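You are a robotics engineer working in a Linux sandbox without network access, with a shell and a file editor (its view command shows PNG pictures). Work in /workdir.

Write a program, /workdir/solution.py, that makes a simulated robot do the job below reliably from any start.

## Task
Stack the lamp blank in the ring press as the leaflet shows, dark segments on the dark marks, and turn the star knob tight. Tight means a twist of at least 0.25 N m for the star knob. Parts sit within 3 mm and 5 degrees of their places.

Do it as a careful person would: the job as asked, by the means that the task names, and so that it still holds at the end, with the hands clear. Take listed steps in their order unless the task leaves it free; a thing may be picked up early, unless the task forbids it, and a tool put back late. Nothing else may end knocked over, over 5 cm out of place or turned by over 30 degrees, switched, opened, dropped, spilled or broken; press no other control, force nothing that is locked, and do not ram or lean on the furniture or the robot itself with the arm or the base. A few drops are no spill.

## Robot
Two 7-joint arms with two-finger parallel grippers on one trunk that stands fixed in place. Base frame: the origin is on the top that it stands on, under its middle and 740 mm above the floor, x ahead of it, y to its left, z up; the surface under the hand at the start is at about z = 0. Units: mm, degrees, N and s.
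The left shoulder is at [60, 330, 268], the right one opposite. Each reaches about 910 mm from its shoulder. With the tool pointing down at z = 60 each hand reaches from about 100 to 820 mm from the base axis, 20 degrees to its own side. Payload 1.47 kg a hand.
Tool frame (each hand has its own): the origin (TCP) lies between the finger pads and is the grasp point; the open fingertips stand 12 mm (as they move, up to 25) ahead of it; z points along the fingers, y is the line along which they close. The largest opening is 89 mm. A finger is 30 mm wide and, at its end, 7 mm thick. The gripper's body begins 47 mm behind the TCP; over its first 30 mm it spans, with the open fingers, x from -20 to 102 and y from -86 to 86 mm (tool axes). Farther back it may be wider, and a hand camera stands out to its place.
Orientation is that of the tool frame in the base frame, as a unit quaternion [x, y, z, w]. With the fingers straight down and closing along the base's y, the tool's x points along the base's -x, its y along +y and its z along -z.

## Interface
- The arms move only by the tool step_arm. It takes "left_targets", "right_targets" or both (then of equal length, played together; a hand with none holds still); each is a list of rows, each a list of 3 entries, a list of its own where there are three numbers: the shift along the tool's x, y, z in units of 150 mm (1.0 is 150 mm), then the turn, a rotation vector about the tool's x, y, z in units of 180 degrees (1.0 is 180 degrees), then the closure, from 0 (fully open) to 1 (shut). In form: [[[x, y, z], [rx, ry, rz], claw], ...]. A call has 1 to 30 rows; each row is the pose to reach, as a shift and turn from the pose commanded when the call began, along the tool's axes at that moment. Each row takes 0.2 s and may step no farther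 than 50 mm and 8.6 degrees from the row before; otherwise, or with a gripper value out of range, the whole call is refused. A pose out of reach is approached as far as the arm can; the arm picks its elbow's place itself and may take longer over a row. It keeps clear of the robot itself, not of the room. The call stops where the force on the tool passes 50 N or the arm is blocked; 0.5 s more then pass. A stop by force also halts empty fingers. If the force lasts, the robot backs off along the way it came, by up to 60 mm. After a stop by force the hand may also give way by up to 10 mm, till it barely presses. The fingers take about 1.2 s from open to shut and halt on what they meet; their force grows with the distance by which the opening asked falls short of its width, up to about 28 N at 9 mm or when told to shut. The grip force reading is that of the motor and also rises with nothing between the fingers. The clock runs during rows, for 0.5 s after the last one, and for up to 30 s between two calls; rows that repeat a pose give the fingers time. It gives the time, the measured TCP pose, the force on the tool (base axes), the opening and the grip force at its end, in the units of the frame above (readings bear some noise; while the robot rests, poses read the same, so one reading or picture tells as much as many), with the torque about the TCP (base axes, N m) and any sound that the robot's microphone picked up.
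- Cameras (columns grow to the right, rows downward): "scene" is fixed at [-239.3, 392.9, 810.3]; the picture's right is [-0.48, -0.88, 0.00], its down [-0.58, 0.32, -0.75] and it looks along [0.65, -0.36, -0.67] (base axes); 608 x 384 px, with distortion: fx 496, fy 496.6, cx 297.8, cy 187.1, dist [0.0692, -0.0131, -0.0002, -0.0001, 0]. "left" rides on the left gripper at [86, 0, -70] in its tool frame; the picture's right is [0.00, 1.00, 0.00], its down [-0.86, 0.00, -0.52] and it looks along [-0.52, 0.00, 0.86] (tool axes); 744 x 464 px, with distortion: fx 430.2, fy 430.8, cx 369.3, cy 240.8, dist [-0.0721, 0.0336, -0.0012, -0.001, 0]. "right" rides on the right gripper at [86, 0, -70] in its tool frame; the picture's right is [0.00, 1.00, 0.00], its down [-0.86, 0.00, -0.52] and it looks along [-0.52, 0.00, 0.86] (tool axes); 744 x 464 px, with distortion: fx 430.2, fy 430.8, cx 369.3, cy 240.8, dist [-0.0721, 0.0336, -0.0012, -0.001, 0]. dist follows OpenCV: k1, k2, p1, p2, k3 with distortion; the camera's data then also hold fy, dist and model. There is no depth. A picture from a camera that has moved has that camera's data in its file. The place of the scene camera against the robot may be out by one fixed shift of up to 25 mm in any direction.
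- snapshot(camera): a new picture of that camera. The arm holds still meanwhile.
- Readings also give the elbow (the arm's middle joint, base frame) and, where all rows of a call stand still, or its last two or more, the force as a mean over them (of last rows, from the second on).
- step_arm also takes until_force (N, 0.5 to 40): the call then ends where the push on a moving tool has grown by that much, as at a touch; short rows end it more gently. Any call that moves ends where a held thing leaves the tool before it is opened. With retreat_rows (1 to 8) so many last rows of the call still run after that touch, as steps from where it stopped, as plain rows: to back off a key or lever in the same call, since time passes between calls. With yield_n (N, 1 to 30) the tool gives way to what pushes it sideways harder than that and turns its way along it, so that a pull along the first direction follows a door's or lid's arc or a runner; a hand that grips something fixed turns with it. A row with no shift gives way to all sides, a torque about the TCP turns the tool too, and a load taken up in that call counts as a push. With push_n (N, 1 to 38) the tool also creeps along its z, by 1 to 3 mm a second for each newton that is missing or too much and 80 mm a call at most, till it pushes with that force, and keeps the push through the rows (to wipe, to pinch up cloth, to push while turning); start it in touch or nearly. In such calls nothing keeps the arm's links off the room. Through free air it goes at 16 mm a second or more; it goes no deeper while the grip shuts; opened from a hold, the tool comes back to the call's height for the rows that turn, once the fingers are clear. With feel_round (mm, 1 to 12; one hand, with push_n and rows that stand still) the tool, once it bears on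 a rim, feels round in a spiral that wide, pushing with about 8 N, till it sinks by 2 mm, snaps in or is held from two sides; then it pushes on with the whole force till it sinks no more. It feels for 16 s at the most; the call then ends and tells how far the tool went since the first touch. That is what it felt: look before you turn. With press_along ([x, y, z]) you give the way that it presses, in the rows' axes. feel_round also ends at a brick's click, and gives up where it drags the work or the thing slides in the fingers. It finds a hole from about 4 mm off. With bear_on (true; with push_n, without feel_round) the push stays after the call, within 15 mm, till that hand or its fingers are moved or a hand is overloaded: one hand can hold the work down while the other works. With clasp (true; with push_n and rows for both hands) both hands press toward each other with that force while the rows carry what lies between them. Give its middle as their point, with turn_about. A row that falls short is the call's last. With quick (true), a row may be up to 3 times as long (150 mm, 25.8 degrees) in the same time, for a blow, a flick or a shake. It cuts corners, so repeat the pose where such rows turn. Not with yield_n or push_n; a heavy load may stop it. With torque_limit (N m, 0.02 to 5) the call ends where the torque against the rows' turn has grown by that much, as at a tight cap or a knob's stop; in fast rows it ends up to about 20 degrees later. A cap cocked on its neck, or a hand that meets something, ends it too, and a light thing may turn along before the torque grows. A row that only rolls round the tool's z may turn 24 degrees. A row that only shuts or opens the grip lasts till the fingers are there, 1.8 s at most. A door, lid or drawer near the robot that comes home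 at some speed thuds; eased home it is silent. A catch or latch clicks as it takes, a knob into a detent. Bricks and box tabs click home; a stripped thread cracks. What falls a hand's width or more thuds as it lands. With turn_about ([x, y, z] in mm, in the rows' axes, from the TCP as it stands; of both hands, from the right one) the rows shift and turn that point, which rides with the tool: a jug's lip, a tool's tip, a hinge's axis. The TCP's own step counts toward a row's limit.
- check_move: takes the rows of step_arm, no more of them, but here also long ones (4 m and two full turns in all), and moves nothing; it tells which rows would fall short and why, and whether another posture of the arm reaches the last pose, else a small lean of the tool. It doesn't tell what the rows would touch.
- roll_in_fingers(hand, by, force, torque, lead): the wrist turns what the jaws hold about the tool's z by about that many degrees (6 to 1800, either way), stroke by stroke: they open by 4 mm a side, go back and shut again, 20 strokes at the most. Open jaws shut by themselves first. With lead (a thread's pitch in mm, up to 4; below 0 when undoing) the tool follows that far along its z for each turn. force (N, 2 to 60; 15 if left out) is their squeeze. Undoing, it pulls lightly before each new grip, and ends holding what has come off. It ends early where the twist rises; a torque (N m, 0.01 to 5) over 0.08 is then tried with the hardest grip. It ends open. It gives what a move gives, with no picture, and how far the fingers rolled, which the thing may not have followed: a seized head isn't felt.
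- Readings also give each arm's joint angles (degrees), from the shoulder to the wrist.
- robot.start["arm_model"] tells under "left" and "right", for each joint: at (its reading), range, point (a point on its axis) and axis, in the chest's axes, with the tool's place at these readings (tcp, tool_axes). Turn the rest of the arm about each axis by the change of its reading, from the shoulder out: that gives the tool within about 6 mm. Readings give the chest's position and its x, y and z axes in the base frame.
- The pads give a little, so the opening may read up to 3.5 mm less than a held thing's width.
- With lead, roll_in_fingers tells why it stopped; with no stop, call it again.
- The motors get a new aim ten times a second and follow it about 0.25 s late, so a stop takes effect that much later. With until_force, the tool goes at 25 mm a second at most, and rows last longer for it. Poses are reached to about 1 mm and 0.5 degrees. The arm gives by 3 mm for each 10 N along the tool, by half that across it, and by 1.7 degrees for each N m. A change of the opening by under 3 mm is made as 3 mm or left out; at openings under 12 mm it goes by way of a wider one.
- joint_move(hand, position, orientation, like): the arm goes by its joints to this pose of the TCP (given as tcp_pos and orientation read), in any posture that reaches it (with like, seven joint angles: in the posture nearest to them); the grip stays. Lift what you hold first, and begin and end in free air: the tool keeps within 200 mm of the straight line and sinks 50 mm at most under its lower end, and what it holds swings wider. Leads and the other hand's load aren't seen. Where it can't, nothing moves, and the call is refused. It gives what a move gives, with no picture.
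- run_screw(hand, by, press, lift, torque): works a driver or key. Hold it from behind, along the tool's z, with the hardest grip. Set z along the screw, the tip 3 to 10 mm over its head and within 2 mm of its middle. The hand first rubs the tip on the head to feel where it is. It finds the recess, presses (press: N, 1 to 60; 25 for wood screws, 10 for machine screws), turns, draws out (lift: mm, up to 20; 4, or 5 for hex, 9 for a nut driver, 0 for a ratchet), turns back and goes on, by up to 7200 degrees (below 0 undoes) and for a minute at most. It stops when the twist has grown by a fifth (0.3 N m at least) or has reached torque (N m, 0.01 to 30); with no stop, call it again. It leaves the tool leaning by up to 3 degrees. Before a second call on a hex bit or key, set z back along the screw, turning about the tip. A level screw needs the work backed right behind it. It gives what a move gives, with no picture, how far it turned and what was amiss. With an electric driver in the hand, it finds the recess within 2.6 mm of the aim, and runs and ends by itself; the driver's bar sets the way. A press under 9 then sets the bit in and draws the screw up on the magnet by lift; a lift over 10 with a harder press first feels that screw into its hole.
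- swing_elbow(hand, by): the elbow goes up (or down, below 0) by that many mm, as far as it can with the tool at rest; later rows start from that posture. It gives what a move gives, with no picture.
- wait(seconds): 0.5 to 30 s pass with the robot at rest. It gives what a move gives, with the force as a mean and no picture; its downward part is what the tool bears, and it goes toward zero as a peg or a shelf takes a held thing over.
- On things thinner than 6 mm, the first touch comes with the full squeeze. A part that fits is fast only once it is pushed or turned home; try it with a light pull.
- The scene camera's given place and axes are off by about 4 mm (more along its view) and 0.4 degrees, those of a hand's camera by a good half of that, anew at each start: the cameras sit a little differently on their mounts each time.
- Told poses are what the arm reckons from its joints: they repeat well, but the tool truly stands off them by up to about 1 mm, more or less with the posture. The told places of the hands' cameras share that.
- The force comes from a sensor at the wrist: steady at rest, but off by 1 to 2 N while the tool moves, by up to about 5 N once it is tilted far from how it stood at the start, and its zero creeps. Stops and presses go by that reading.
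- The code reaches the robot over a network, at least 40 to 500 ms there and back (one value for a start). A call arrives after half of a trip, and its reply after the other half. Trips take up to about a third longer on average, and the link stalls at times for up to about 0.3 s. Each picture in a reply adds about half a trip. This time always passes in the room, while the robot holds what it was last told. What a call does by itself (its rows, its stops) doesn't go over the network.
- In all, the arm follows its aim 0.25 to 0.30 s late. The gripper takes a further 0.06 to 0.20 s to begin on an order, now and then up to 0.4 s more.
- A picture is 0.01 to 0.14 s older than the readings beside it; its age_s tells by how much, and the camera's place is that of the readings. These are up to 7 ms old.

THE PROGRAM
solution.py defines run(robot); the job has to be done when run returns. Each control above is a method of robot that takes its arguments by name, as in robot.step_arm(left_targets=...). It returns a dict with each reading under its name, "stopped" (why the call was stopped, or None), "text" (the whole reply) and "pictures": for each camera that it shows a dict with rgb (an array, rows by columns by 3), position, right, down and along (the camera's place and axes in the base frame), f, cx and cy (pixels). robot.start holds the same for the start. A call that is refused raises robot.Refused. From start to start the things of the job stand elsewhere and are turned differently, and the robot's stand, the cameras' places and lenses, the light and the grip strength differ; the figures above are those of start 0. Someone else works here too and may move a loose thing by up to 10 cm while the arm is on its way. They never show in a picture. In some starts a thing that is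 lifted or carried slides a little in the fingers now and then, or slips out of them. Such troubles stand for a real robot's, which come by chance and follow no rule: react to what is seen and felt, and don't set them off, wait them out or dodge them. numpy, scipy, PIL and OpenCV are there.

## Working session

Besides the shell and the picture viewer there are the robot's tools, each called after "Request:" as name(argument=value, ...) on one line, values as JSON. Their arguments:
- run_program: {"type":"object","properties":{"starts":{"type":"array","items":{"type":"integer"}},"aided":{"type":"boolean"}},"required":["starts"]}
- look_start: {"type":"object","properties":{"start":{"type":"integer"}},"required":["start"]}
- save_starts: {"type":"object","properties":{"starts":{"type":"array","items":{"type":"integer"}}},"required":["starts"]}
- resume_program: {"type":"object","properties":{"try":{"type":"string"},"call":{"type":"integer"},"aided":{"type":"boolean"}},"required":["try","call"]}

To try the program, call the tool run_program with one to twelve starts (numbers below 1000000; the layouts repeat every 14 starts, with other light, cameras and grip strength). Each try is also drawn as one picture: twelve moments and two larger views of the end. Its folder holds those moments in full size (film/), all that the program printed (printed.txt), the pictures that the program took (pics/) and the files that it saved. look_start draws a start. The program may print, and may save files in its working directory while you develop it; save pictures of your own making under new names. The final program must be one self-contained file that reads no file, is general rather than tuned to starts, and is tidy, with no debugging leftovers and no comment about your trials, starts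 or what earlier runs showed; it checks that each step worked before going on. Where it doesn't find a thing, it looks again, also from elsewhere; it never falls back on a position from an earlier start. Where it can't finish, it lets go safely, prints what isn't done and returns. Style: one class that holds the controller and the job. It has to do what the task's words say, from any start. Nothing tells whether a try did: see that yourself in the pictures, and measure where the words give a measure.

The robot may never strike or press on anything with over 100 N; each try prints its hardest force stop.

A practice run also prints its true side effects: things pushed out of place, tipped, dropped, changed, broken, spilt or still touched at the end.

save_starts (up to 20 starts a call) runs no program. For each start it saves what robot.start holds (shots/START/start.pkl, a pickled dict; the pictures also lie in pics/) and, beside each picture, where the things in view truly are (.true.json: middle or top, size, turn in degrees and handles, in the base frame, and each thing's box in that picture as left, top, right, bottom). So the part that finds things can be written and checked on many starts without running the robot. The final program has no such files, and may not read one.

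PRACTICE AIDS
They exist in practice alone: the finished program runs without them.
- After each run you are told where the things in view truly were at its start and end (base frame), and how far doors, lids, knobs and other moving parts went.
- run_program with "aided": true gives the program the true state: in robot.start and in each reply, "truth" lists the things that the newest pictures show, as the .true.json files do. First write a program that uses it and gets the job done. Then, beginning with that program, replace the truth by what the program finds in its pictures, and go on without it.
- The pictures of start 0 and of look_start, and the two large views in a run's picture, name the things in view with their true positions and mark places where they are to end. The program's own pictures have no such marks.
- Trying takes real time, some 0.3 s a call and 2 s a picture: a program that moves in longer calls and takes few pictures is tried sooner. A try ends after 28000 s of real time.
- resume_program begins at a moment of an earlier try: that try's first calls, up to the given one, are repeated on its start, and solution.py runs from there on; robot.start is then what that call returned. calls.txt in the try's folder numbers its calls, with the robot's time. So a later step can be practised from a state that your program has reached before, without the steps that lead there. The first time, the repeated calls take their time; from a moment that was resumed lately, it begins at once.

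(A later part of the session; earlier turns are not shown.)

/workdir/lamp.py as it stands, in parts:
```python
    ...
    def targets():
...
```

Request:
run_program(starts=[157,143,155,156,197,198,199,211,212,204,202,203], aided=true)

```text
start 157: the program ran to its end; ended at 1170 s after 586 calls; force stops 0; side effects: none; picture: runs/050_start157/film.png
truly, at the start (base frame, mm): dark segment middle [589.0, 152.0, 13.0], turned -39.0 degrees; pale segment middle [223.0, 1.0, 13.0], turned -7.0 degrees; dark segment middle [840.0, 77.0, 13.0], turned 23.0 degrees; pale segment middle [33.0, 121.0, 13.0], turned 54.0 degrees; dark segment middle [683.0, 337.0, 13.0], turned 138.0 degrees; pale segment middle [-105.0, 172.0, 13.0], turned -3.0 degrees; dark segment middle [807.0, 263.0, 13.0], turned -7.0 degrees; pale segment middle [257.0, 199.0, 13.0], turned -61.0 degrees; large neck ring middle [120.0, 61.0, 10.0], turned 68.0 degrees; middle neck ring middle [307.0, -123.0, 10.0], turned 53.0 degrees; small neck ring middle [213.0, 119.0, 10.0], turned 39.0 degrees; thick washer middle [205.0, -67.0, 5.0], turned 41.0 degrees; leaflet middle [633.0, -52.0, 87.0], turned -95.0 degrees
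truly, at the end (base frame, mm): dark segment middle [410.0, 115.0, 31.0], turned -180.0 degrees; dark segment middle [410.0, -5.0, 31.0], turned -1.0 degrees; pale segment middle [452.0, 12.0, 31.0], turned 45.0 degrees; dark segment middle [470.0, 55.0, 31.0], turned 90.0 degrees; pale segment middle [453.0, 97.0, 31.0], turned 135.0 degrees; pale segment middle [367.0, 97.0, 31.0], turned -135.0 degrees; shoulder disc middle [410.0, 55.0, 62.0], turned -145.0 degrees; large neck ring middle [411.0, 55.0, 90.0], turned -10.0 degrees; middle neck ring middle [410.0, 55.0, 110.0], turned 12.0 degrees; small neck ring middle [410.0, 55.0, 130.0], turned 19.0 degrees; thick washer middle [410.0, 56.0, 144.0], turned 2.0 degrees; star knob middle [410.0, 55.0, 164.0], turned -2.0 degrees; leaflet middle [645.0, -59.0, 84.0], turned -95.0 degrees
Done.
stack 14 real 1335

start 143: the program ran to its end; ended at 1031 s after 528 calls; force stops 0; side effects: none; picture: runs/050_start143/film.png
truly, at the start (base frame, mm): dark segment middle [589.0, 152.0, 13.0], turned -39.0 degrees; pale segment middle [223.0, 1.0, 13.0], turned -7.0 degrees; dark segment middle [840.0, 77.0, 13.0], turned 23.0 degrees; pale segment middle [33.0, 121.0, 13.0], turned 54.0 degrees; dark segment middle [683.0, 337.0, 13.0], turned 138.0 degrees; pale segment middle [-105.0, 172.0, 13.0], turned -3.0 degrees; dark segment middle [807.0, 263.0, 13.0], turned -7.0 degrees; pale segment middle [257.0, 199.0, 13.0], turned -61.0 degrees; shoulder disc middle [630.0, -58.0, 18.0], turned -115.0 degrees; large neck ring middle [120.0, 61.0, 10.0], turned 68.0 degrees; middle neck ring middle [307.0, -123.0, 10.0], turned 53.0 degrees; small neck ring middle [213.0, 119.0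, 10.0], turned 39.0 degrees; thick washer middle [205.0, -67.0, 5.0], turned 41.0 degrees; star knob middle [683.0, 103.0, 15.0], turned 158.0 degrees; leaflet middle [633.0, -52.0, 87.0], turned -95.0 degrees
truly, at the end (base frame, mm): pale segment middle [452.0, 13.0, 31.0], turned 45.0 degrees; dark segment middle [471.0, 55.0, 31.0], turned 90.0 degrees; pale segment middle [451.0, 98.0, 31.0], turned 135.0 degrees; dark segment middle [408.0, 115.0, 31.0], turned -179.0 degrees; pale segment middle [367.0, 97.0, 31.0], turned -134.0 degrees; shoulder disc middle [411.0, 55.0, 62.0], turned -136.0 degrees; large neck ring middle [410.0, 55.0, 90.0], turned 9.0 degrees; middle neck ring middle [410.0, 55.0, 110.0], turned 36.0 degrees; small neck ring middle [409.0, 55.0, 130.0], turned -2.0 degrees; thick washer middle [410.0, 55.0, 144.0], turned 1.0 degrees; star knob middle [410.0, 55.0, 164.0], turned 164.0 degrees; leaflet middle [635.0, -57.0, 87.0], turned -95.0 degrees
Done.
stack 14 real 1205

start 155: the program ran to its end; ended at 1209 s after 647 calls; force stops 0; side effects: none; picture: runs/050_start155/film.png
truly, at the start (base frame, mm): dark segment middle [213.0, -369.0, 13.0], turned -159.0 degrees; pale segment middle [40.0, -450.0, 13.0], turned -45.0 degrees; dark segment middle [200.0, 58.0, 13.0], turned -143.0 degrees; pale segment middle [332.0, -221.0, 13.0], turned 87.0 degrees; dark segment middle [31.0, 140.0, 13.0], turned 45.0 degrees; pale segment middle [254.0, -578.0, 13.0], turned -174.0 degrees; dark segment middle [75.0, 220.0, 13.0], turned -139.0 degrees; pale segment middle [16.0, -622.0, 13.0], turned -16.0 degrees; shoulder disc middle [399.0, 142.0, 18.0], turned 142.0 degrees; large neck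 ring middle [324.0, -332.0, 10.0], turned 177.0 degrees; middle neck ring middle [142.0, -457.0, 10.0], turned 176.0 degrees; small neck ring middle [177.0, -542.0, 10.0], turned 127.0 degrees; thick washer middle [287.0, -453.0, 5.0], turned 175.0 degrees; star knob middle [217.0, 257.0, 15.0], turned 67.0 degrees; leaflet middle [543.0, -403.0, 133.0], turned -110.0 degrees
truly, at the end (base frame, mm): pale segment middle [153.0, -232.0, 31.0], turned -45.0 degrees; pale segment middle [153.0, -148.0, 31.0], turned -135.0 degrees; dark segment middle [134.0, -189.0, 31.0], turned -90.0 degrees; shoulder disc middle [195.0, -190.0, 62.0], turned 106.0 degrees; large neck ring middle [195.0, -190.0, 90.0], turned 107.0 degrees; middle neck ring middle [195.0, -189.0, 110.0], turned -175.0 degrees; small neck ring middle [195.0, -190.0, 130.0], turned 157.0 degrees; thick washer middle [195.0, -190.0, 144.0], turned -135.0 degrees; star knob middle [195.0, -190.0, 164.0], turned -138.0 degrees
Done.
stack 14 real 1386

start 156: the program ran to its end; ended at 1085 s after 490 calls; force stops 0; side effects: none; picture: runs/050_start156/film.png
truly, at the start (base frame, mm): dark segment middle [200.0, 302.0, 13.0], turned 84.0 degrees; pale segment middle [92.0, -38.0, 13.0], turned -10.0 degrees; dark segment middle [417.0, 12.0, 13.0], turned 81.0 degrees; pale segment middle [254.0, -121.0, 13.0], turned 141.0 degrees; dark segment middle [479.0, 394.0, 13.0], turned 21.0 degrees; pale segment middle [-97.0, -255.0, 13.0], turned 63.0 degrees; dark segment middle [595.0, 315.0, 13.0], turned -101.0 degrees; pale segment middle [-187.0, -45.0, 13.0], turned -159.0 degrees; shoulder disc middle [482.0, 175.0, 18.0], turned -36.0 degrees; large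 neck ring middle [55.0, -137.0, 10.0], turned 123.0 degrees; middle neck ring middle [293.0, -36.0, 10.0], turned 37.0 degrees; small neck ring middle [83.0, 178.0, 10.0], turned 54.0 degrees; thick washer middle [324.0, -109.0, 5.0], turned 69.0 degrees; star knob middle [253.0, 498.0, 15.0], turned 143.0 degrees; leaflet middle [499.0, -210.0, 133.0], turned -141.0 degrees
truly, at the end (base frame, mm): dark segment middle [173.0, 124.0, 31.0], turned -135.0 degrees; pale segment middle [156.0, 80.0, 31.0], turned -89.0 degrees; dark segment middle [173.0, 38.0, 31.0], turned -44.0 degrees; shoulder disc middle [215.0, 82.0, 62.0], turned -113.0 degrees; large neck ring middle [216.0, 81.0, 90.0], turned 85.0 degrees; middle neck ring middle [216.0, 81.0, 110.0], turned 3.0 degrees; small neck ring middle [216.0, 82.0, 130.0], turned 59.0 degrees; thick washer middle [216.0, 82.0, 144.0], turned 34.0 degrees; star knob middle [216.0, 81.0, 164.0], turned 153.0 degrees; leaflet middle [499.0, -210.0, 133.0], turned -141.0 degrees
Done.
stack 14 real 1288

start 197: the program ran to its end; ended at 1028 s after 587 calls; force stops 0; side effects: none; picture: runs/050_start197/film.png
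truly, at the start (base frame, mm): dark segment middle [213.0, -369.0, 13.0], turned -159.0 degrees; pale segment middle [40.0, -450.0, 13.0], turned -45.0 degrees; dark segment middle [200.0, 58.0, 13.0], turned -143.0 degrees; pale segment middle [332.0, -221.0, 13.0], turned 87.0 degrees; dark segment middle [31.0, 140.0, 13.0], turned 45.0 degrees; pale segment middle [254.0, -578.0, 13.0], turned -174.0 degrees; dark segment middle [75.0, 220.0, 13.0], turned -139.0 degrees; pale segment middle [16.0, -622.0, 13.0], turned -16.0 degrees; shoulder disc middle [399.0, 142.0, 18.0], turned 142.0 degrees; large neck ring middle [324.0, -332.0, 10.0], turned 177.0 degrees; middle neck ring middle [142.0, -457.0, 10.0], turned 176.0 degrees; small neck ring middle [177.0, -542.0, 10.0], turned 127.0 degrees; thick washer middle [287.0, -453.0, 5.0], turned 175.0 degrees; star knob middle [217.0, 257.0, 15.0], turned 67.0 degrees
truly, at the end (base frame, mm): dark segment middle [135.0, -189.0, 31.0], turned -90.0 degrees; pale segment middle [152.0, -147.0, 31.0], turned -135.0 degrees; shoulder disc middle [194.0, -190.0, 62.0], turned -135.0 degrees; large neck ring middle [195.0, -189.0, 90.0], turned 108.0 degrees; middle neck ring middle [195.0, -190.0, 110.0], turned -175.0 degrees; small neck ring middle [195.0, -190.0, 130.0], turned 157.0 degrees; thick washer middle [195.0, -190.0, 144.0], turned -135.0 degrees; star knob middle [195.0, -190.0, 164.0], turned -123.0 degrees
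Done.
stack 14 real 1236

start 198: the program ran to its end; ended at 1177 s after 587 calls; force stops 0; side effects: none; picture: runs/050_start198/film.png
truly, at the start (base frame, mm): dark segment middle [200.0, 302.0, 13.0], turned 84.0 degrees; pale segment middle [92.0, -38.0, 13.0], turned -10.0 degrees; dark segment middle [417.0, 12.0, 13.0], turned 81.0 degrees; pale segment middle [254.0, -121.0, 13.0], turned 141.0 degrees; dark segment middle [479.0, 394.0, 13.0], turned 21.0 degrees; pale segment middle [-97.0, -255.0, 13.0], turned 63.0 degrees; dark segment middle [595.0, 315.0, 13.0], turned -101.0 degrees; pale segment middle [-187.0, -45.0, 13.0], turned -159.0 degrees; shoulder disc middle [482.0, 175.0, 18.0], turned -36.0 degrees; large neck ring middle [55.0, -137.0, 10.0], turned 123.0 degrees; middle neck ring middle [293.0, -36.0, 10.0], turned 37.0 degrees; small neck ring middle [83.0, 178.0, 10.0], turned 54.0 degrees; thick washer middle [324.0, -109.0, 5.0], turned 69.0 degrees; star knob middle [253.0, 498.0, 15.0], turned 143.0 degrees; leaflet middle [499.0, -210.0, 133.0], turned -141.0 degrees
truly, at the end (base frame, mm): dark segment middle [174.0, 125.0, 31.0], turned -135.0 degrees; pale segment middle [156.0, 81.0, 31.0], turned -90.0 degrees; dark segment middle [173.0, 38.0, 31.0], turned -45.0 degrees; shoulder disc middle [215.0, 81.0, 62.0], turned -110.0 degrees; large neck ring middle [216.0, 82.0, 90.0], turned 103.0 degrees; middle neck ring middle [216.0, 82.0, 110.0], turned 2.0 degrees; small neck ring middle [216.0, 82.0, 130.0], turned 39.0 degrees; thick washer middle [216.0, 82.0, 144.0], turned 49.0 degrees; star knob middle [216.0, 81.0, 164.0], turned 155.0 degrees; leaflet middle [499.0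, -210.0, 133.0], turned -141.0 degrees
Done.
stack 14 real 1369

start 199: the program ran to its end; ended at 901 s after 489 calls; force stops 0; side effects: none; picture: runs/050_start199/film.png
truly, at the start (base frame, mm): dark segment middle [589.0, 152.0, 13.0], turned -39.0 degrees; pale segment middle [223.0, 1.0, 13.0], turned -7.0 degrees; dark segment middle [840.0, 77.0, 13.0], turned 23.0 degrees; pale segment middle [33.0, 121.0, 13.0], turned 54.0 degrees; dark segment middle [683.0, 337.0, 13.0], turned 138.0 degrees; pale segment middle [-105.0, 172.0, 13.0], turned -3.0 degrees; dark segment middle [807.0, 263.0, 13.0], turned -7.0 degrees; pale segment middle [257.0, 199.0, 13.0], turned -61.0 degrees; large neck ring middle [120.0, 61.0, 10.0], turned 68.0 degrees; middle neck ring middle [307.0, -123.0, 10.0], turned 53.0 degrees; small neck ring middle [213.0, 119.0, 10.0], turned 39.0 degrees; thick washer middle [205.0, -67.0, 5.0], turned 41.0 degrees; leaflet middle [633.0, -52.0, 87.0], turned -95.0 degrees
truly, at the end (base frame, mm): dark segment middle [410.0, -5.0, 31.0], turned 0.0 degrees; pale segment middle [453.0, 12.0, 31.0], turned 45.0 degrees; pale segment middle [452.0, 97.0, 31.0], turned 135.0 degrees; dark segment middle [470.0, 55.0, 31.0], turned 90.0 degrees; pale segment middle [367.0, 12.0, 31.0], turned -45.0 degrees; dark segment middle [410.0, 115.0, 31.0], turned 180.0 degrees; shoulder disc middle [410.0, 55.0, 62.0], turned -156.0 degrees; large neck ring middle [409.0, 55.0, 90.0], turned 32.0 degrees; middle neck ring middle [409.0, 55.0, 110.0], turned 53.0 degrees; small neck ring middle [410.0, 54.0, 130.0], turned 99.0 degrees; thick washer middle [410.0, 54.0, 144.0], turned 59.0 degrees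; star knob middle [410.0, 55.0, 164.0], turned -43.0 degrees; leaflet middle [654.0, -52.0, 84.0], turned -96.0 degrees
Done.
stack 14 real 1074

start 211: the program ran to its end; ended at 1120 s after 588 calls; force stops 0; side effects: none; picture: runs/050_start211/film.png
truly, at the start (base frame, mm): dark segment middle [213.0, -369.0, 13.0], turned -159.0 degrees; pale segment middle [40.0, -450.0, 13.0], turned -45.0 degrees; dark segment middle [200.0, 58.0, 13.0], turned -143.0 degrees; pale segment middle [332.0, -221.0, 13.0], turned 87.0 degrees; dark segment middle [31.0, 140.0, 13.0], turned 45.0 degrees; pale segment middle [254.0, -578.0, 13.0], turned -174.0 degrees; dark segment middle [75.0, 220.0, 13.0], turned -138.0 degrees; pale segment middle [16.0, -622.0, 13.0], turned -16.0 degrees; shoulder disc middle [399.0, 143.0, 18.0], turned 142.0 degrees; large neck ring middle [324.0, -332.0, 10.0], turned 177.0 degrees; middle neck ring middle [142.0, -457.0, 10.0], turned 176.0 degrees; small neck ring middle [177.0, -542.0, 10.0], turned 127.0 degrees; thick washer middle [287.0, -453.0, 5.0], turned 175.0 degrees; star knob middle [217.0, 257.0, 15.0], turned 67.0 degrees
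truly, at the end (base frame, mm): dark segment middle [135.0, -189.0, 31.0], turned -90.0 degrees; pale segment middle [153.0, -232.0, 31.0], turned -45.0 degrees; pale segment middle [152.0, -148.0, 31.0], turned -135.0 degrees; shoulder disc middle [195.0, -190.0, 62.0], turned -105.0 degrees; large neck ring middle [194.0, -190.0, 90.0], turned 88.0 degrees; middle neck ring middle [194.0, -190.0, 110.0], turned -175.0 degrees; small neck ring middle [195.0, -190.0, 130.0], turned 157.0 degrees; thick washer middle [194.0, -190.0, 144.0], turned -135.0 degrees; star knob middle [195.0, -190.0, 164.0], turned -130.0 degrees
Done.
stack 14 real 1293

start 212: the program ran to its end; ended at 1141 s after 561 calls; force stops 0; side effects: none; picture: runs/050_start212/film.png
truly, at the start (base frame, mm): dark segment middle [200.0, 302.0, 13.0], turned 84.0 degrees; pale segment middle [92.0, -38.0, 13.0], turned -10.0 degrees; dark segment middle [417.0, 12.0, 13.0], turned 81.0 degrees; pale segment middle [254.0, -121.0, 13.0], turned 141.0 degrees; dark segment middle [479.0, 394.0, 13.0], turned 21.0 degrees; pale segment middle [-97.0, -255.0, 13.0], turned 63.0 degrees; dark segment middle [595.0, 315.0, 13.0], turned -101.0 degrees; pale segment middle [-187.0, -45.0, 13.0], turned -159.0 degrees; shoulder disc middle [482.0, 175.0, 18.0], turned -36.0 degrees; large neck ring middle [55.0, -137.0, 10.0], turned 123.0 degrees; middle neck ring middle [293.0, -36.0, 10.0], turned 37.0 degrees; small neck ring middle [83.0, 178.0, 10.0], turned 54.0 degrees; thick washer middle [324.0, -109.0, 5.0], turned 69.0 degrees; star knob middle [253.0, 498.0, 15.0], turned 143.0 degrees; leaflet middle [499.0, -210.0, 133.0], turned -141.0 degrees
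truly, at the end (base frame, mm): dark segment middle [174.0, 39.0, 31.0], turned -45.0 degrees; pale segment middle [156.0, 82.0, 31.0], turned -90.0 degrees; dark segment middle [257.0, 38.0, 31.0], turned 45.0 degrees; pale segment middle [215.0, 21.0, 31.0], turned 0.0 degrees; dark segment middle [174.0, 124.0, 31.0], turned -135.0 degrees; shoulder disc middle [215.0, 81.0, 62.0], turned 30.0 degrees; large neck ring middle [216.0, 82.0, 90.0], turned 169.0 degrees; middle neck ring middle [216.0, 82.0, 110.0], turned 62.0 degrees; small neck ring middle [216.0, 82.0, 130.0], turned 39.0 degrees; thick washer middle [215.0, 81.0, 144.0], turned 55.0 degrees; star knob middle [216.0, 81.0, 164.0], turned 36.0 degrees; leaflet middle [499.0, -210.0, 133.0], turned -141.0 degrees
Done.
stack 14 real 1383

start 204: the program ran to its end; ended at 957 s after 553 calls; force stops 0; side effects: none; picture: runs/050_start204/film.png
truly, at the start (base frame, mm): pale segment middle [17.0, 187.0, 13.0], turned -88.0 degrees; dark segment middle [244.0, 604.0, 13.0], turned 92.0 degrees; pale segment middle [187.0, -40.0, 13.0], turned -178.0 degrees; dark segment middle [-72.0, 485.0, 13.0], turned 123.0 degrees; pale segment middle [112.0, -46.0, 13.0], turned 61.0 degrees; dark segment middle [374.0, 268.0, 13.0], turned -137.0 degrees; pale segment middle [223.0, -117.0, 13.0], turned -84.0 degrees; shoulder disc middle [281.0, 460.0, 18.0], turned -1.0 degrees; large neck ring middle [75.0, -159.0, 10.0], turned 163.0 degrees; middle neck ring middle [439.0, -9.0, 10.0], turned 56.0 degrees; thick washer middle [356.0, 100.0, 5.0], turned -46.0 degrees; star knob middle [421.0, 545.0, 15.0], turned 142.0 degrees; leaflet middle [606.0, 152.0,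 133.0], turned -94.0 degrees
truly, at the end (base frame, mm): dark segment middle [255.0, 210.0, 31.0], turned 90.0 degrees; dark segment middle [135.0, 209.0, 31.0], turned -90.0 degrees; pale segment middle [153.0, 168.0, 31.0], turned -45.0 degrees; dark segment middle [196.0, 151.0, 31.0], turned 0.0 degrees; pale segment middle [238.0, 168.0, 31.0], turned 45.0 degrees; shoulder disc middle [195.0, 211.0, 62.0], turned 68.0 degrees; large neck ring middle [194.0, 210.0, 90.0], turned 95.0 degrees; middle neck ring middle [194.0, 210.0, 110.0], turned 104.0 degrees; small neck ring middle [195.0, 209.0, 130.0], turned -164.0 degrees; thick washer middle [194.0, 210.0, 144.0], turned -36.0 degrees; star knob middle [195.0, 210.0, 164.0], turned 121.0 degrees; leaflet middle [606.0, 152.0, 133.0], turned -94.0 degrees
Done.
stack 14 real 1167

start 202: the program ran to its end; ended at 1003 s after 498 calls; force stops 0; side effects: none; picture: runs/050_start202/film.png
truly, at the start (base frame, mm): dark segment middle [277.0, 650.0, 13.0], turned 168.0 degrees; pale segment middle [479.0, -157.0, 13.0], turned 133.0 degrees; dark segment middle [509.0, 218.0, 13.0], turned -169.0 degrees; pale segment middle [220.0, 17.0, 13.0], turned 34.0 degrees; dark segment middle [224.0, 387.0, 13.0], turned 2.0 degrees; pale segment middle [169.0, -217.0, 13.0], turned 118.0 degrees; dark segment middle [108.0, 626.0, 13.0], turned -12.0 degrees; pale segment middle [462.0, 146.0, 13.0], turned -14.0 degrees; shoulder disc middle [435.0, 499.0, 18.0], turned 86.0 degrees; large neck ring middle [379.0, -37.0, 10.0], turned -97.0 degrees; middle neck ring middle [512.0, 61.0, 10.0], turned -42.0 degrees; small neck ring middle [217.0, -135.0, 10.0], turned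 17.0 degrees; thick washer middle [307.0, -166.0, 5.0], turned 79.0 degrees; star knob middle [55.0, 510.0, 15.0], turned -169.0 degrees; leaflet middle [682.0, 167.0, 133.0], turned -90.0 degrees
truly, at the end (base frame, mm): dark segment middle [235.0, 210.0, 31.0], turned -90.0 degrees; pale segment middle [338.0, 167.0, 31.0], turned 45.0 degrees; dark segment middle [295.0, 150.0, 31.0], turned 0.0 degrees; pale segment middle [253.0, 168.0, 31.0], turned -45.0 degrees; shoulder disc middle [294.0, 210.0, 62.0], turned 18.0 degrees; large neck ring middle [295.0, 210.0, 90.0], turned -166.0 degrees; middle neck ring middle [295.0, 209.0, 110.0], turned -112.0 degrees; small neck ring middle [295.0, 210.0, 130.0], turned 147.0 degrees; thick washer middle [296.0, 210.0, 144.0], turned -172.0 degrees; star knob middle [295.0, 210.0, 164.0], turned -166.0 degrees; leaflet middle [682.0, 167.0, 133.0], turned -90.0 degrees
Done.
stack 14 real 1079

start 203: the program ran to its end; ended at 893 s after 447 calls; force stops 0; side effects: none; picture: runs/050_start203/film.png
truly, at the start (base frame, mm): dark segment middle [261.0, -73.0, 13.0], turned -93.0 degrees; pale segment middle [705.0, -105.0, 13.0], turned -110.0 degrees; dark segment middle [190.0, -182.0, 13.0], turned -33.0 degrees; pale segment middle [745.0, -336.0, 13.0], turned -76.0 degrees; dark segment middle [29.0, -227.0, 13.0], turned 7.0 degrees; pale segment middle [621.0, -79.0, 13.0], turned 111.0 degrees; dark segment middle [401.0, -313.0, 13.0], turned 147.0 degrees; pale segment middle [783.0, -83.0, 13.0], turned 76.0 degrees; shoulder disc middle [223.0, 141.0, 18.0], turned -91.0 degrees; large neck ring middle [623.0, 50.0, 10.0], turned -14.0 degrees; middle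 neck ring middle [380.0, 106.0, 10.0], turned 9.0 degrees; small neck ring middle [784.0, 66.0, 10.0], turned 29.0 degrees; thick washer middle [691.0, -227.0, 5.0], turned 2.0 degrees; star knob middle [135.0, 1.0, 15.0], turned 67.0 degrees
truly, at the end (base frame, mm): dark segment middle [441.0, -115.0, 31.0], turned 1.0 degrees; pale segment middle [483.0, -97.0, 31.0], turned 46.0 degrees; dark segment middle [499.0, -55.0, 31.0], turned 91.0 degrees; shoulder disc middle [439.0, -55.0, 62.0], turned -109.0 degrees; large neck ring middle [440.0, -56.0, 90.0], turned 45.0 degrees; middle neck ring middle [440.0, -55.0, 110.0], turned 30.0 degrees; small neck ring middle [440.0, -55.0, 130.0], turned -91.0 degrees; thick washer middle [440.0, -54.0, 144.0], turned 80.0 degrees; star knob middle [440.0, -55.0, 164.0], turned 71.0 degrees; leaflet middle [614.0, 271.0, 133.0], turned 0.0 degrees
Done.
stack 14 real 1038
```

```bash
cd /workdir; cp lamp.py lamp_safe050.py; python3 - <<'E'
import ast,re
src=open('lamp.py').read(); t=ast.parse(src)
names=[]
for n in ast.walk(t):
    if isinstance(n,(ast.FunctionDef,ast.ClassDef)): names.append(n.name)
for n in t.body:
    if isinstance(n,ast.Assign):
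        for x in ast.walk(n.targets[0]):
            if isinstance(x,ast.Name): names.append(x.id)
    if isinstance(n,(ast.Import,ast.ImportFrom)): names+= [a.asname or a.name for a in n.names]
print('unused',[n for n in names if len(re.findall(r'\b'+n+r'\b',src))<2])
print('long',[(i+1,len(l)) for i,l in enumerate(src.split('\n')) if len(l)>128])
print('max',max(map(len,src.split('\n'))))
for f in ast.walk(t):
    if isinstance(f,ast.FunctionDef):
        seg=ast.get_source_segment(src,f)
        st={x.id for x in ast.walk(f) if isinstance(x,ast.Name) and isinstance(x.ctx,ast.Store)}|{a.arg for a in f.args.args}
        ld={x.id for x in ast.walk(f) if isinstance(x,ast.Name) and isinstance(x.ctx,ast.Load)}
        u=st-ld-{'_','self'}
        if u: print(f.name,u)
print(re.findall(r'print\(.*',src)); print(re.findall(r'(?i).*(?:truth|open\(|trial|layout|debug|start \d|todo).*',src))
E
sed -n 176,318p src/a_geo.py; cat src/b_vis.py
```

```text
unused ['__init__']
long [(486, 133), (919, 130), (998, 136), (1072, 132), (1711, 129), (1776, 133), (1814, 130), (2024, 133), (2027, 133), (2356, 132)]
max 136
['print(view, z, step):', 'print(view, z + KINDS[kind].height, 2.0)', "print('Not done: the leaflet is not back where it lay.')", "print(f'A move was refused: {refusal}')", "print('The ring press was not found.')", 'print(f\'Not done: {", ".join(self.missing())} not stacked, and the star knob not turned tight.\')', "print('Done.' if self.tight else 'Not done: all is stacked, but the star knob is not tight.')"]
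[]
    if kind == 'shoulder disc':
        return [(circle(DISC_RADIUS, 48), 0, DISC_PLATE), (circle(size.width / 2, 36), DISC_PLATE, size.height)]
    if kind == 'star knob':
        return [(circle(KNOB_HUB), 0, KNOB_NECK), (circle(np.tile(KNOB_LOBE, 6), 36), KNOB_NECK, size.height)]
    return [(circle(size.width / 2, 36), 0, size.height)]


MARKS = [trapezium(47, 73, 2) @ turn(2, 90 * k)[:2, :2].T for k in range(4)]
FENCES = [trapezium(FENCE_INNER, FENCE_OUTER) @ turn(2, 45 * k)[:2, :2].T for k in range(8)]
PRESS_PRISMS = ([(oblong(*PLATE_HALF), 0, PLATE_TOP)] + [(mark, PLATE_TOP, PLATE_TOP + 0.1) for mark in MARKS]
                + [(outline, PLATE_TOP, FENCE_TOP) for outline in FENCES + [octagon(HUB_APOTHEM)]])


def placed(shape, frame):
    """The prisms of a thing that lies flat, in the base frame."""
    return [(carry(frame, at_height(outline, 0))[:, :2], frame[2, 3] + bottom, frame[2, 3] + top)
            for outline, bottom, top in shape]


def box_corners(low, high):
    return np.array([(x, y, z) for x in (low[0], high[0]) for y in (low[1], high[1]) for z in (low[2], high[2])], float)


# ---------------------------------------------------------------- kinematics

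def link_frames(hand, joints):
    """Origins and axes of the seven links; the last is the tool frame."""
    angles = np.asarray(joints, float) * JOINT_SIGN[hand] + (0, 0, 0, 0, 0, 0, 180)
    axes = [turn(2, angles[..., 0])]
    for k in range(1, 7):
        axes.append(axes[-1] @ turn(2 - k % 2, angles[..., k]))
    shoulder = SHOULDER[hand] + 0 * angles[..., :3]
    elbow = shoulder + axes[2] @ UPPER_ARM
    wrist = elbow + axes[3] @ FOREARM
    tcp = wrist + axes[5] @ HAND
    return np.stack([shoulder, shoulder, elbow, elbow, wrist, wrist, tcp], -2), np.stack(axes, -3)


def tool_pose(hand, joints):
    origins, axes = link_frames(hand, joints)
    return pose(origins[6], axes[6])


def postures(hand, tool, rolls=np.arange(-168, 169, 3.0), margin=6.0):
    """All sets of joint angles that reach a tool pose, for the given values of the last joint."""
    t7 = rolls * JOINT_SIGN[hand][6]
    r6 = tool[:3, :3] @ turn(2, -t7 - 180)
    back = np.einsum('nij,ni->nj', r6, SHOULDER[hand] - tool[:3, 3] + r6 @ HAND)
    upper, fore = norm(UPPER_ARM), norm(FOREARM)
    cosine = (norm(back) ** 2 - upper ** 2 - fore ** 2) / (2 * upper * fore)
    t7, r6, back, cosine = (a[np.abs(cosine) < 1] for a in (t7, r6, back, cosine))
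    t4 = np.degrees(np.arccos(cosine) + np.arctan2(UPPER_ARM[0], UPPER_ARM[2]) - np.arctan2(FOREARM[0], FOREARM[2]))
    chord = -(FOREARM + turn(1, -t4) @ UPPER_ARM)
    cosine = chord[:, 2] / np.hypot(back[:, 0], back[:, 2])
    t7, r6, back, t4, chord, cosine = (np.concatenate([a[np.abs(cosine) < 1]] * 2)
                                       for a in (t7, r6, back, t4, chord, cosine))
    t6 = np.degrees(np.arccos(cosine) * np.repeat([1, -1], len(t7) // 2) - np.arctan2(back[:, 0], back[:, 2]))
    t6 = wrap(t6 - 40) + 40
    back = np.einsum('nij,nj->ni', turn(1, t6), back)
    t5 = wrap(np.degrees(np.arctan2(0, chord[:, 0]) - np.arctan2(back[:, 1], back[:, 0])))
    r3 = r6 @ turn(1, -t6) @ turn(2, -t5) @ turn(1, -t4)
    t1 = np.degrees(np.arctan2(r3[:, 1, 2], r3[:, 0, 2]))
    t2 = np.degrees(np.arccos(np.clip(r3[:, 2, 2], -1, 1)))
    t3 = np.degrees(np.arctan2(r3[:, 2, 1], -r3[:, 2, 0]))
    joints = np.vstack([np.c_[t1, t2, t3, t4, t5, t6, t7],
                        np.c_[wrap(t1 + 180), -t2, wrap(t3 + 180), t4, t5, t6, t7]]) * JOINT_SIGN[hand]
    return joints[((joints > JOINT_RANGE[:, 0] + margin) & (joints < JOINT_RANGE[:, 1] - margin)).all(1)]


def fingertip(opening):
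    """How far the fingertips stand ahead of the TCP."""
    return -30 + np.sqrt(55 ** 2 - (opening / 2 - 9) ** 2)


def finger_boxes(opening):
    """The two fingers and their linkages as boxes (low corner, high corner) in tool axes."""
    tip, inner = fingertip(opening), opening / 2
    boxes = []
    for half, near, far, back, front in ((15, 0, 7, 11, 0), (15, 0, 14, 41, 11), (9, 2, 28, 56, 38), (8, 8, 42, 68, 52),
                                         (8, 16, 55 - 0.13 * opening, 86, 66)):
        for side in (1, -1):
            low, high = sorted((side * (inner + near), side * (inner + far)))
            boxes.append(((-half, low, tip - back), (half, high, tip - front)))
    return boxes


BODY_BOXES = [((-20, -52, -80), (27, 52, -47)), ((-56, -30, -120), (-20, 30, -80)), ((-32, -50, -150), (36, 50, -80)),
              ((72, -14, -98), (106, 14, -68)), ((36, -12, -128), (76, 12, -92))]


def arm_balls(hand, joints):
    origins, axes = link_frames(hand, joints)
    local = ARM_BALLS[:, 1:4] * (1, 1 if hand == 'left' else -1, 1)
    return origins[..., BALL_LINK, :] + np.einsum('...nij,nj->...ni', axes[..., BALL_LINK, :, :], local)


# ---------------------------------------------------------------- obstacles

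def solid(frame, half, radius=0.0, skin=0.0):
    """A box whose upright edges are rounded; with no width, a cylinder of that radius. A skin adds to it all round."""
    return Record(frame=frame, half=np.array(half, float), radius=radius, skin=skin)


def post(x, y, radius, top, bottom=0.0, skin=0.0):
    return solid(flat_pose(x, y, z=(top + bottom) / 2), (0, 0, (top - bottom) / 2), radius, skin)


def gap_to(body, points):
    """Signed distance of points from a solid."""
    beyond = np.abs((points - body.frame[:3, 3]) @ body.frame[:3, :3]) - body.half
    x, y, z = beyond[..., 0], beyond[..., 1], beyond[..., 2]
    side = np.hypot(np.maximum(x, 0), np.maximum(y, 0)) + np.minimum(np.maximum(x, y), 0) - body.radius
    return np.hypot(np.maximum(side, 0), np.maximum(z, 0)) + np.minimum(np.maximum(side, z), 0) - body.skin


def solid_corners(body):
    rim = np.vstack([circle(body.radius, 12) + body.half[:2] * (i, j) for i in (1, -1) for j in (1, -1)])
    return carry(body.frame, np.vstack([at_height(rim, body.half[2]), at_height(rim, -body.half[2])]))


def part_solids(kind, frame):
    if kind == 'leaflet':
        return card_solids(frame)
    if 'segment' in kind:
        return [solid(frame @ pose((0, 0, 13)), (15, 31, 13))]
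    return [solid(frame @ pose((0, 0, (top + bottom) / 2)), (0, 0, (top - bottom) / 2), norm(outline).max())
            for outline, bottom, top in prisms(kind)]


def press_solids(frame):
    x, y = frame[:2, 3]
    return [solid(raised(frame, PLATE_TOP / 2), (*PLATE_HALF, PLATE_TOP / 2)),
            post(x, y, FENCE_OUTER + 7, FENCE_TOP), post(x, y, ROD_RADIUS, ROD_TOP)]


def card_solids(frame):
    """The leaflet: a foot along its -x from the fold, which is its y axis, and a face that leans over the foot."""
    face = frame @ pose((0, 0, 7), turn(1, CARD_FOLD))
    return [solid(face @ pose((-CARD_FACE / 2, 0, 0)), (CARD_FACE / 2, CARD_WIDTH / 2, 3)),
            solid(frame @ pose((-CARD_FOOT / 2, 0, 1)), (CARD_FOOT / 2, CARD_WIDTH / 2, 2))]


# The leaflet's pose where it lies pitched like a tent with its fold over the origin, and the room that it then takes.


# ---------------------------------------------------------------- pictures

def make_view(picture, hand, tool):
    """A hand camera's picture with the camera's lens and its told pose, tied to the pose of the tool."""
    left, _, right = np.linalg.svd(np.array([picture['right'], picture['down'], picture['along']], float).T)
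    told = pose(carry(tool, CAMERA_PLACE), left @ right)
    rgb = cv2.GaussianBlur(picture['rgb'].astype(np.float32), (0, 0), 0.7)
    return Record(hand=hand, tool=tool, told=told, frame=told, rgb=rgb, clear=np.ones(rgb.shape[:2], np.uint8),
                  lens=np.array([picture['f'], picture['fy']]), centre=np.array([picture['cx'], picture['cy']]),
                  dist=np.array(picture['dist'], float))


def project(view, points):
    """Pixels of points; what is behind the camera or far off its axis lands far outside the picture."""
    local = (np.asarray(points, float) - view.frame[:3, 3]) @ view.frame[:3, :3]
    depth = np.maximum(local[..., 2], 1e-3)
    x, y = local[..., 0] / depth, local[..., 1] / depth
    squared = x * x + y * y
    k1, k2, p1, p2 = view.dist[:4]
    capped = np.minimum(squared, 1.5)
    gain = 1 + k1 * capped + k2 * capped ** 2
    bent = np.stack([x * gain + (2 * p1 * x * y + p2 * (squared + 2 * x * x)) * (squared < 1.5),
                     y * gain + (p1 * (squared + 2 * y * y) + 2 * p2 * x * y) * (squared < 1.5)], -1)
    return np.clip(bent * view.lens + view.centre, -2e4, 2e4)


def on_level(view, pixels, z):
    """Where the rays of pixels meet the level z."""
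    matrix = np.array([[view.lens[0], 0, view.centre[0]], [0, view.lens[1], view.centre[1]], [0, 0, 1]])
    flat = cv2.undistortPoints(np.asarray(pixels, float).reshape(-1, 1, 2), matrix, view.dist).reshape(-1, 2)
    rays = at_height(flat, 1.0) @ view.frame[:3, :3].T
    return view.frame[:3, 3] + rays * (z - view.frame[2, 3]) / np.minimum(rays[:, 2:], -1e-3)


def sample(image, pixels):
    """Image values at pixels of shape (..., 2), zero outside."""
    grid = np.asarray(pixels, np.float32)
    grid = grid.reshape(-1, grid.shape[-2], 2)
    return cv2.remap(image, grid[..., 0], grid[..., 1], cv2.INTER_LINEAR).reshape(np.shape(pixels)[:-1] + image.shape[2:])


def level_grid(frame, half, step, z):
    """A square of points round a flat pose; columns run along its x and rows along its y."""
    line = np.arange(-round(half / step), round(half / step) + 1) * step
    x, y = np.meshgrid(line, line)
    return carry(frame, np.stack([x, y, np.full_like(x, z - frame[2, 3])], -1))


def blank_out(view, mask, corners, rim=0):
    """Clears the outline of a convex body from a mask."""
    corners = corners[(corners - view.frame[:3, 3]) @ view.frame[:3, 2] > 10]
    if len(corners) > 2:
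        hull = cv2.convexHull(project(view, corners).astype(np.int32))
        cv2.fillConvexPoly(mask, hull, 0)
        if rim:
            cv2.polylines(mask, [hull], True, 0, 2 * rim)


def mask_without(view, bodies, rim=2):
    mask = view.clear.copy()
    for body in bodies:
        for piece in split_lengthwise(body):
            blank_out(view, mask, solid_corners(piece), rim)
    return mask


def split_lengthwise(body):
    """Cuts a long solid into pieces, so that those behind a camera can be left out."""
    axis = int(np.argmax(body.half))
    count, along = int(np.ceil(max(body.half[axis], 1) / 60)), np.eye(3)[axis]
    half = body.half * (1 - along * (1 - 1 / count))
    return [solid(body.frame @ pose(along * half * (2 * k + 1 - count)), half, body.radius) for k in range(count)]


def hide_robot(view, joints, tools, openings):
    """Takes the arms, the grippers and the trunk out of a view's mask."""
    ball = np.vstack([at_height(circle(np.cos(a), 10), np.sin(a)) for a in np.radians([-70, -35, 0, 35, 70])])
    view.clear = mask_without(view, FIXTURES, 4)
    for hand in HANDS:
        own = hand == view.hand
        for centre, radius, link in zip(arm_balls(hand, joints[hand]), ARM_BALLS[:, 4], BALL_LINK):
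            if not (own and link == 5):
                blank_out(view, view.clear, centre + ball * (radius + 4))
        for box in finger_boxes(openings[hand]) + ([] if own else BODY_BOXES):
            blank_out(view, view.clear, carry(tools[hand], box_corners(*box)), 4)
    view.clear[[0, 1, -2, -1]] = view.clear[:, [0, 1, -2, -1]] = 0


def table_grey(views):
    """The commonest colour in a camera's pictures, which is the table's."""
    colours = np.log(np.vstack([view.rgb[::6, ::6][view.clear[::6, ::6] > 0] for view in views]) + 1)
    spread = np.c_[colours[:, 0] - colours[:, 1], colours[:, 2] - colours[:, 1], colours[:, 1] / 6] / 0.03
    seeds = spread[::len(spread) // 150]
    middle = seeds[np.argmax([(norm(spread - seed) < 1).sum() for seed in seeds])]
    for _ in range(5):
        near = norm(spread - middle) < 1.5
        middle = spread[near].mean(0)
    return np.exp(colours[near].mean(0)).astype(np.float32)


def tones(rgb):
    """Brightness and warmth (red over blue) of balanced colours."""
    return rgb.mean(-1), (rgb[..., 0] - rgb[..., 2]) / (rgb[..., 0] + rgb[..., 2] + 0.08)


def ramp(values, low, high):
    return np.clip((values - low) / (high - low), 0, 1)


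def mosaic(views, images, masks, points):
    """The mean of the views' images at points, and the number of views that show each."""
    total = count = 0
    for view, image, mask in zip(views, images, masks):
        pixels = project(view, points)
        seen = sample(mask, pixels).astype(np.float32)
        total, count = total + (sample(image, pixels).T * seen.T).T, count + seen
    return (total.T / np.maximum(count, 1).T).T, count
```

```bash
cd /workdir; python3 ev.py 050 2>&1 | cut -c1-200 | head -90
```

```text
050_start143 s0#65 slid(-4,2,-3deg); s1#88 refused; s1#95 slid(-4,1,-6deg); s3#146 refused; s6#247 feel[-3.0,-0.1,-1.9]; s7#251 fetch; s8#310 slid(-1,2,-1deg); s9#340 feel; s13#528 END stack 14 real 1
050_start155 s0#23 SOUND:STOP stopped in row 6 (left hand): the held thing left the tool; s0#24 pick-FAIL; s0#24 search; s0#39 ex:dark(185.1,79.6,15.2 y-155.3 t89.9) [24s]; s0#39 fetch; s0#59 search; 
050_start156 s2#79 refused; s6#186 fetch; s13#395 near-48idx0; s13#415 refused; s13#490 END stack 14 real 1288s
050_start157 s3#155 fetch; s7#279 fetch; s8#330 NOPLAN; s8#330 forget:shoulder disc; s8#330 search; s8#353 feel[-0.9,-2.6,-12.7]; s8#355 feel[-0.4,3.3,-80.2]; s9#377 feel; s10#398 feel[0.1,-0.2,-3.0];
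050_start197 s2#78 fetch; s3#129 fetch; s4#194 refused; s6#238 fetch; s7#316 seat_segment-FAIL; s7#324 seat_segment-FAIL; s7#332 seat_segment-FAIL; s13#587 END stack 14 real 1236s
050_start198 s2#73 SOUND:STOP stopped (left hand): the held thing left the tool stopped (left hand): the held thing left the too; s2#73 travel-FAIL; s2#74 search; s2#79 ex:dark(441.7,264.8,0.2 y-69.7 
050_start199 s0#53 slid(-3,0,-5deg); s5#192 refused; s7#238 fetch; s11#368 feel[0.5,0.4,-40.1]; s13#489 END stack 14 real 1074s
050_start202 s3#102 fetch; s3#161 feel[0.5,1.2,-0.6]; s6#217 refused; s6#218 refused; s6#220 near-11idx261; s13#498 END stack 14 real 1079s
050_start203 s1#47 refused; s3#85 fetch; s5#182 feel[1.1,-1.9,-0.5]; s13#351 fetch; s13#365 slid(4,-3,2deg); s13#447 END stack 14 real 1038s
050_start204 s1#51 slid(-4,4,-5deg); s3#94 fetch; s3#119 slid(-3,4,0deg); s5#189 slid(-4,4,-2deg); s6#200 fetch; s6#244 refused; s7#258 fetch; s7#270 refused; s9#357 SOUND:TOP stopped (right hand): th
050_start211 s0#31 refused; s0#41 feel[0.8,-3.4,-1.2]; s0#51 ex:dark(133.9,-191.4,18.3 y179.0 t2.7) [10s]; s0#51 fetch; s2#133 fetch; s3#183 fetch; s6#298 fetch; s8#412 feel[1.7,0.7,-80.1]; s13#588 EN
050_start212 s0#27 slid(-4,4,-2deg); s2#81 slid(-2,4,-3deg); s3#92 fetch; s3#140 slid(-4,5,-1deg); s4#163 refused; s5#178 fetch; s5#195 pick-FAIL; s5#195 search; s5#200 ex:pale(-168.2,-264.7,0.5 y-28.
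```

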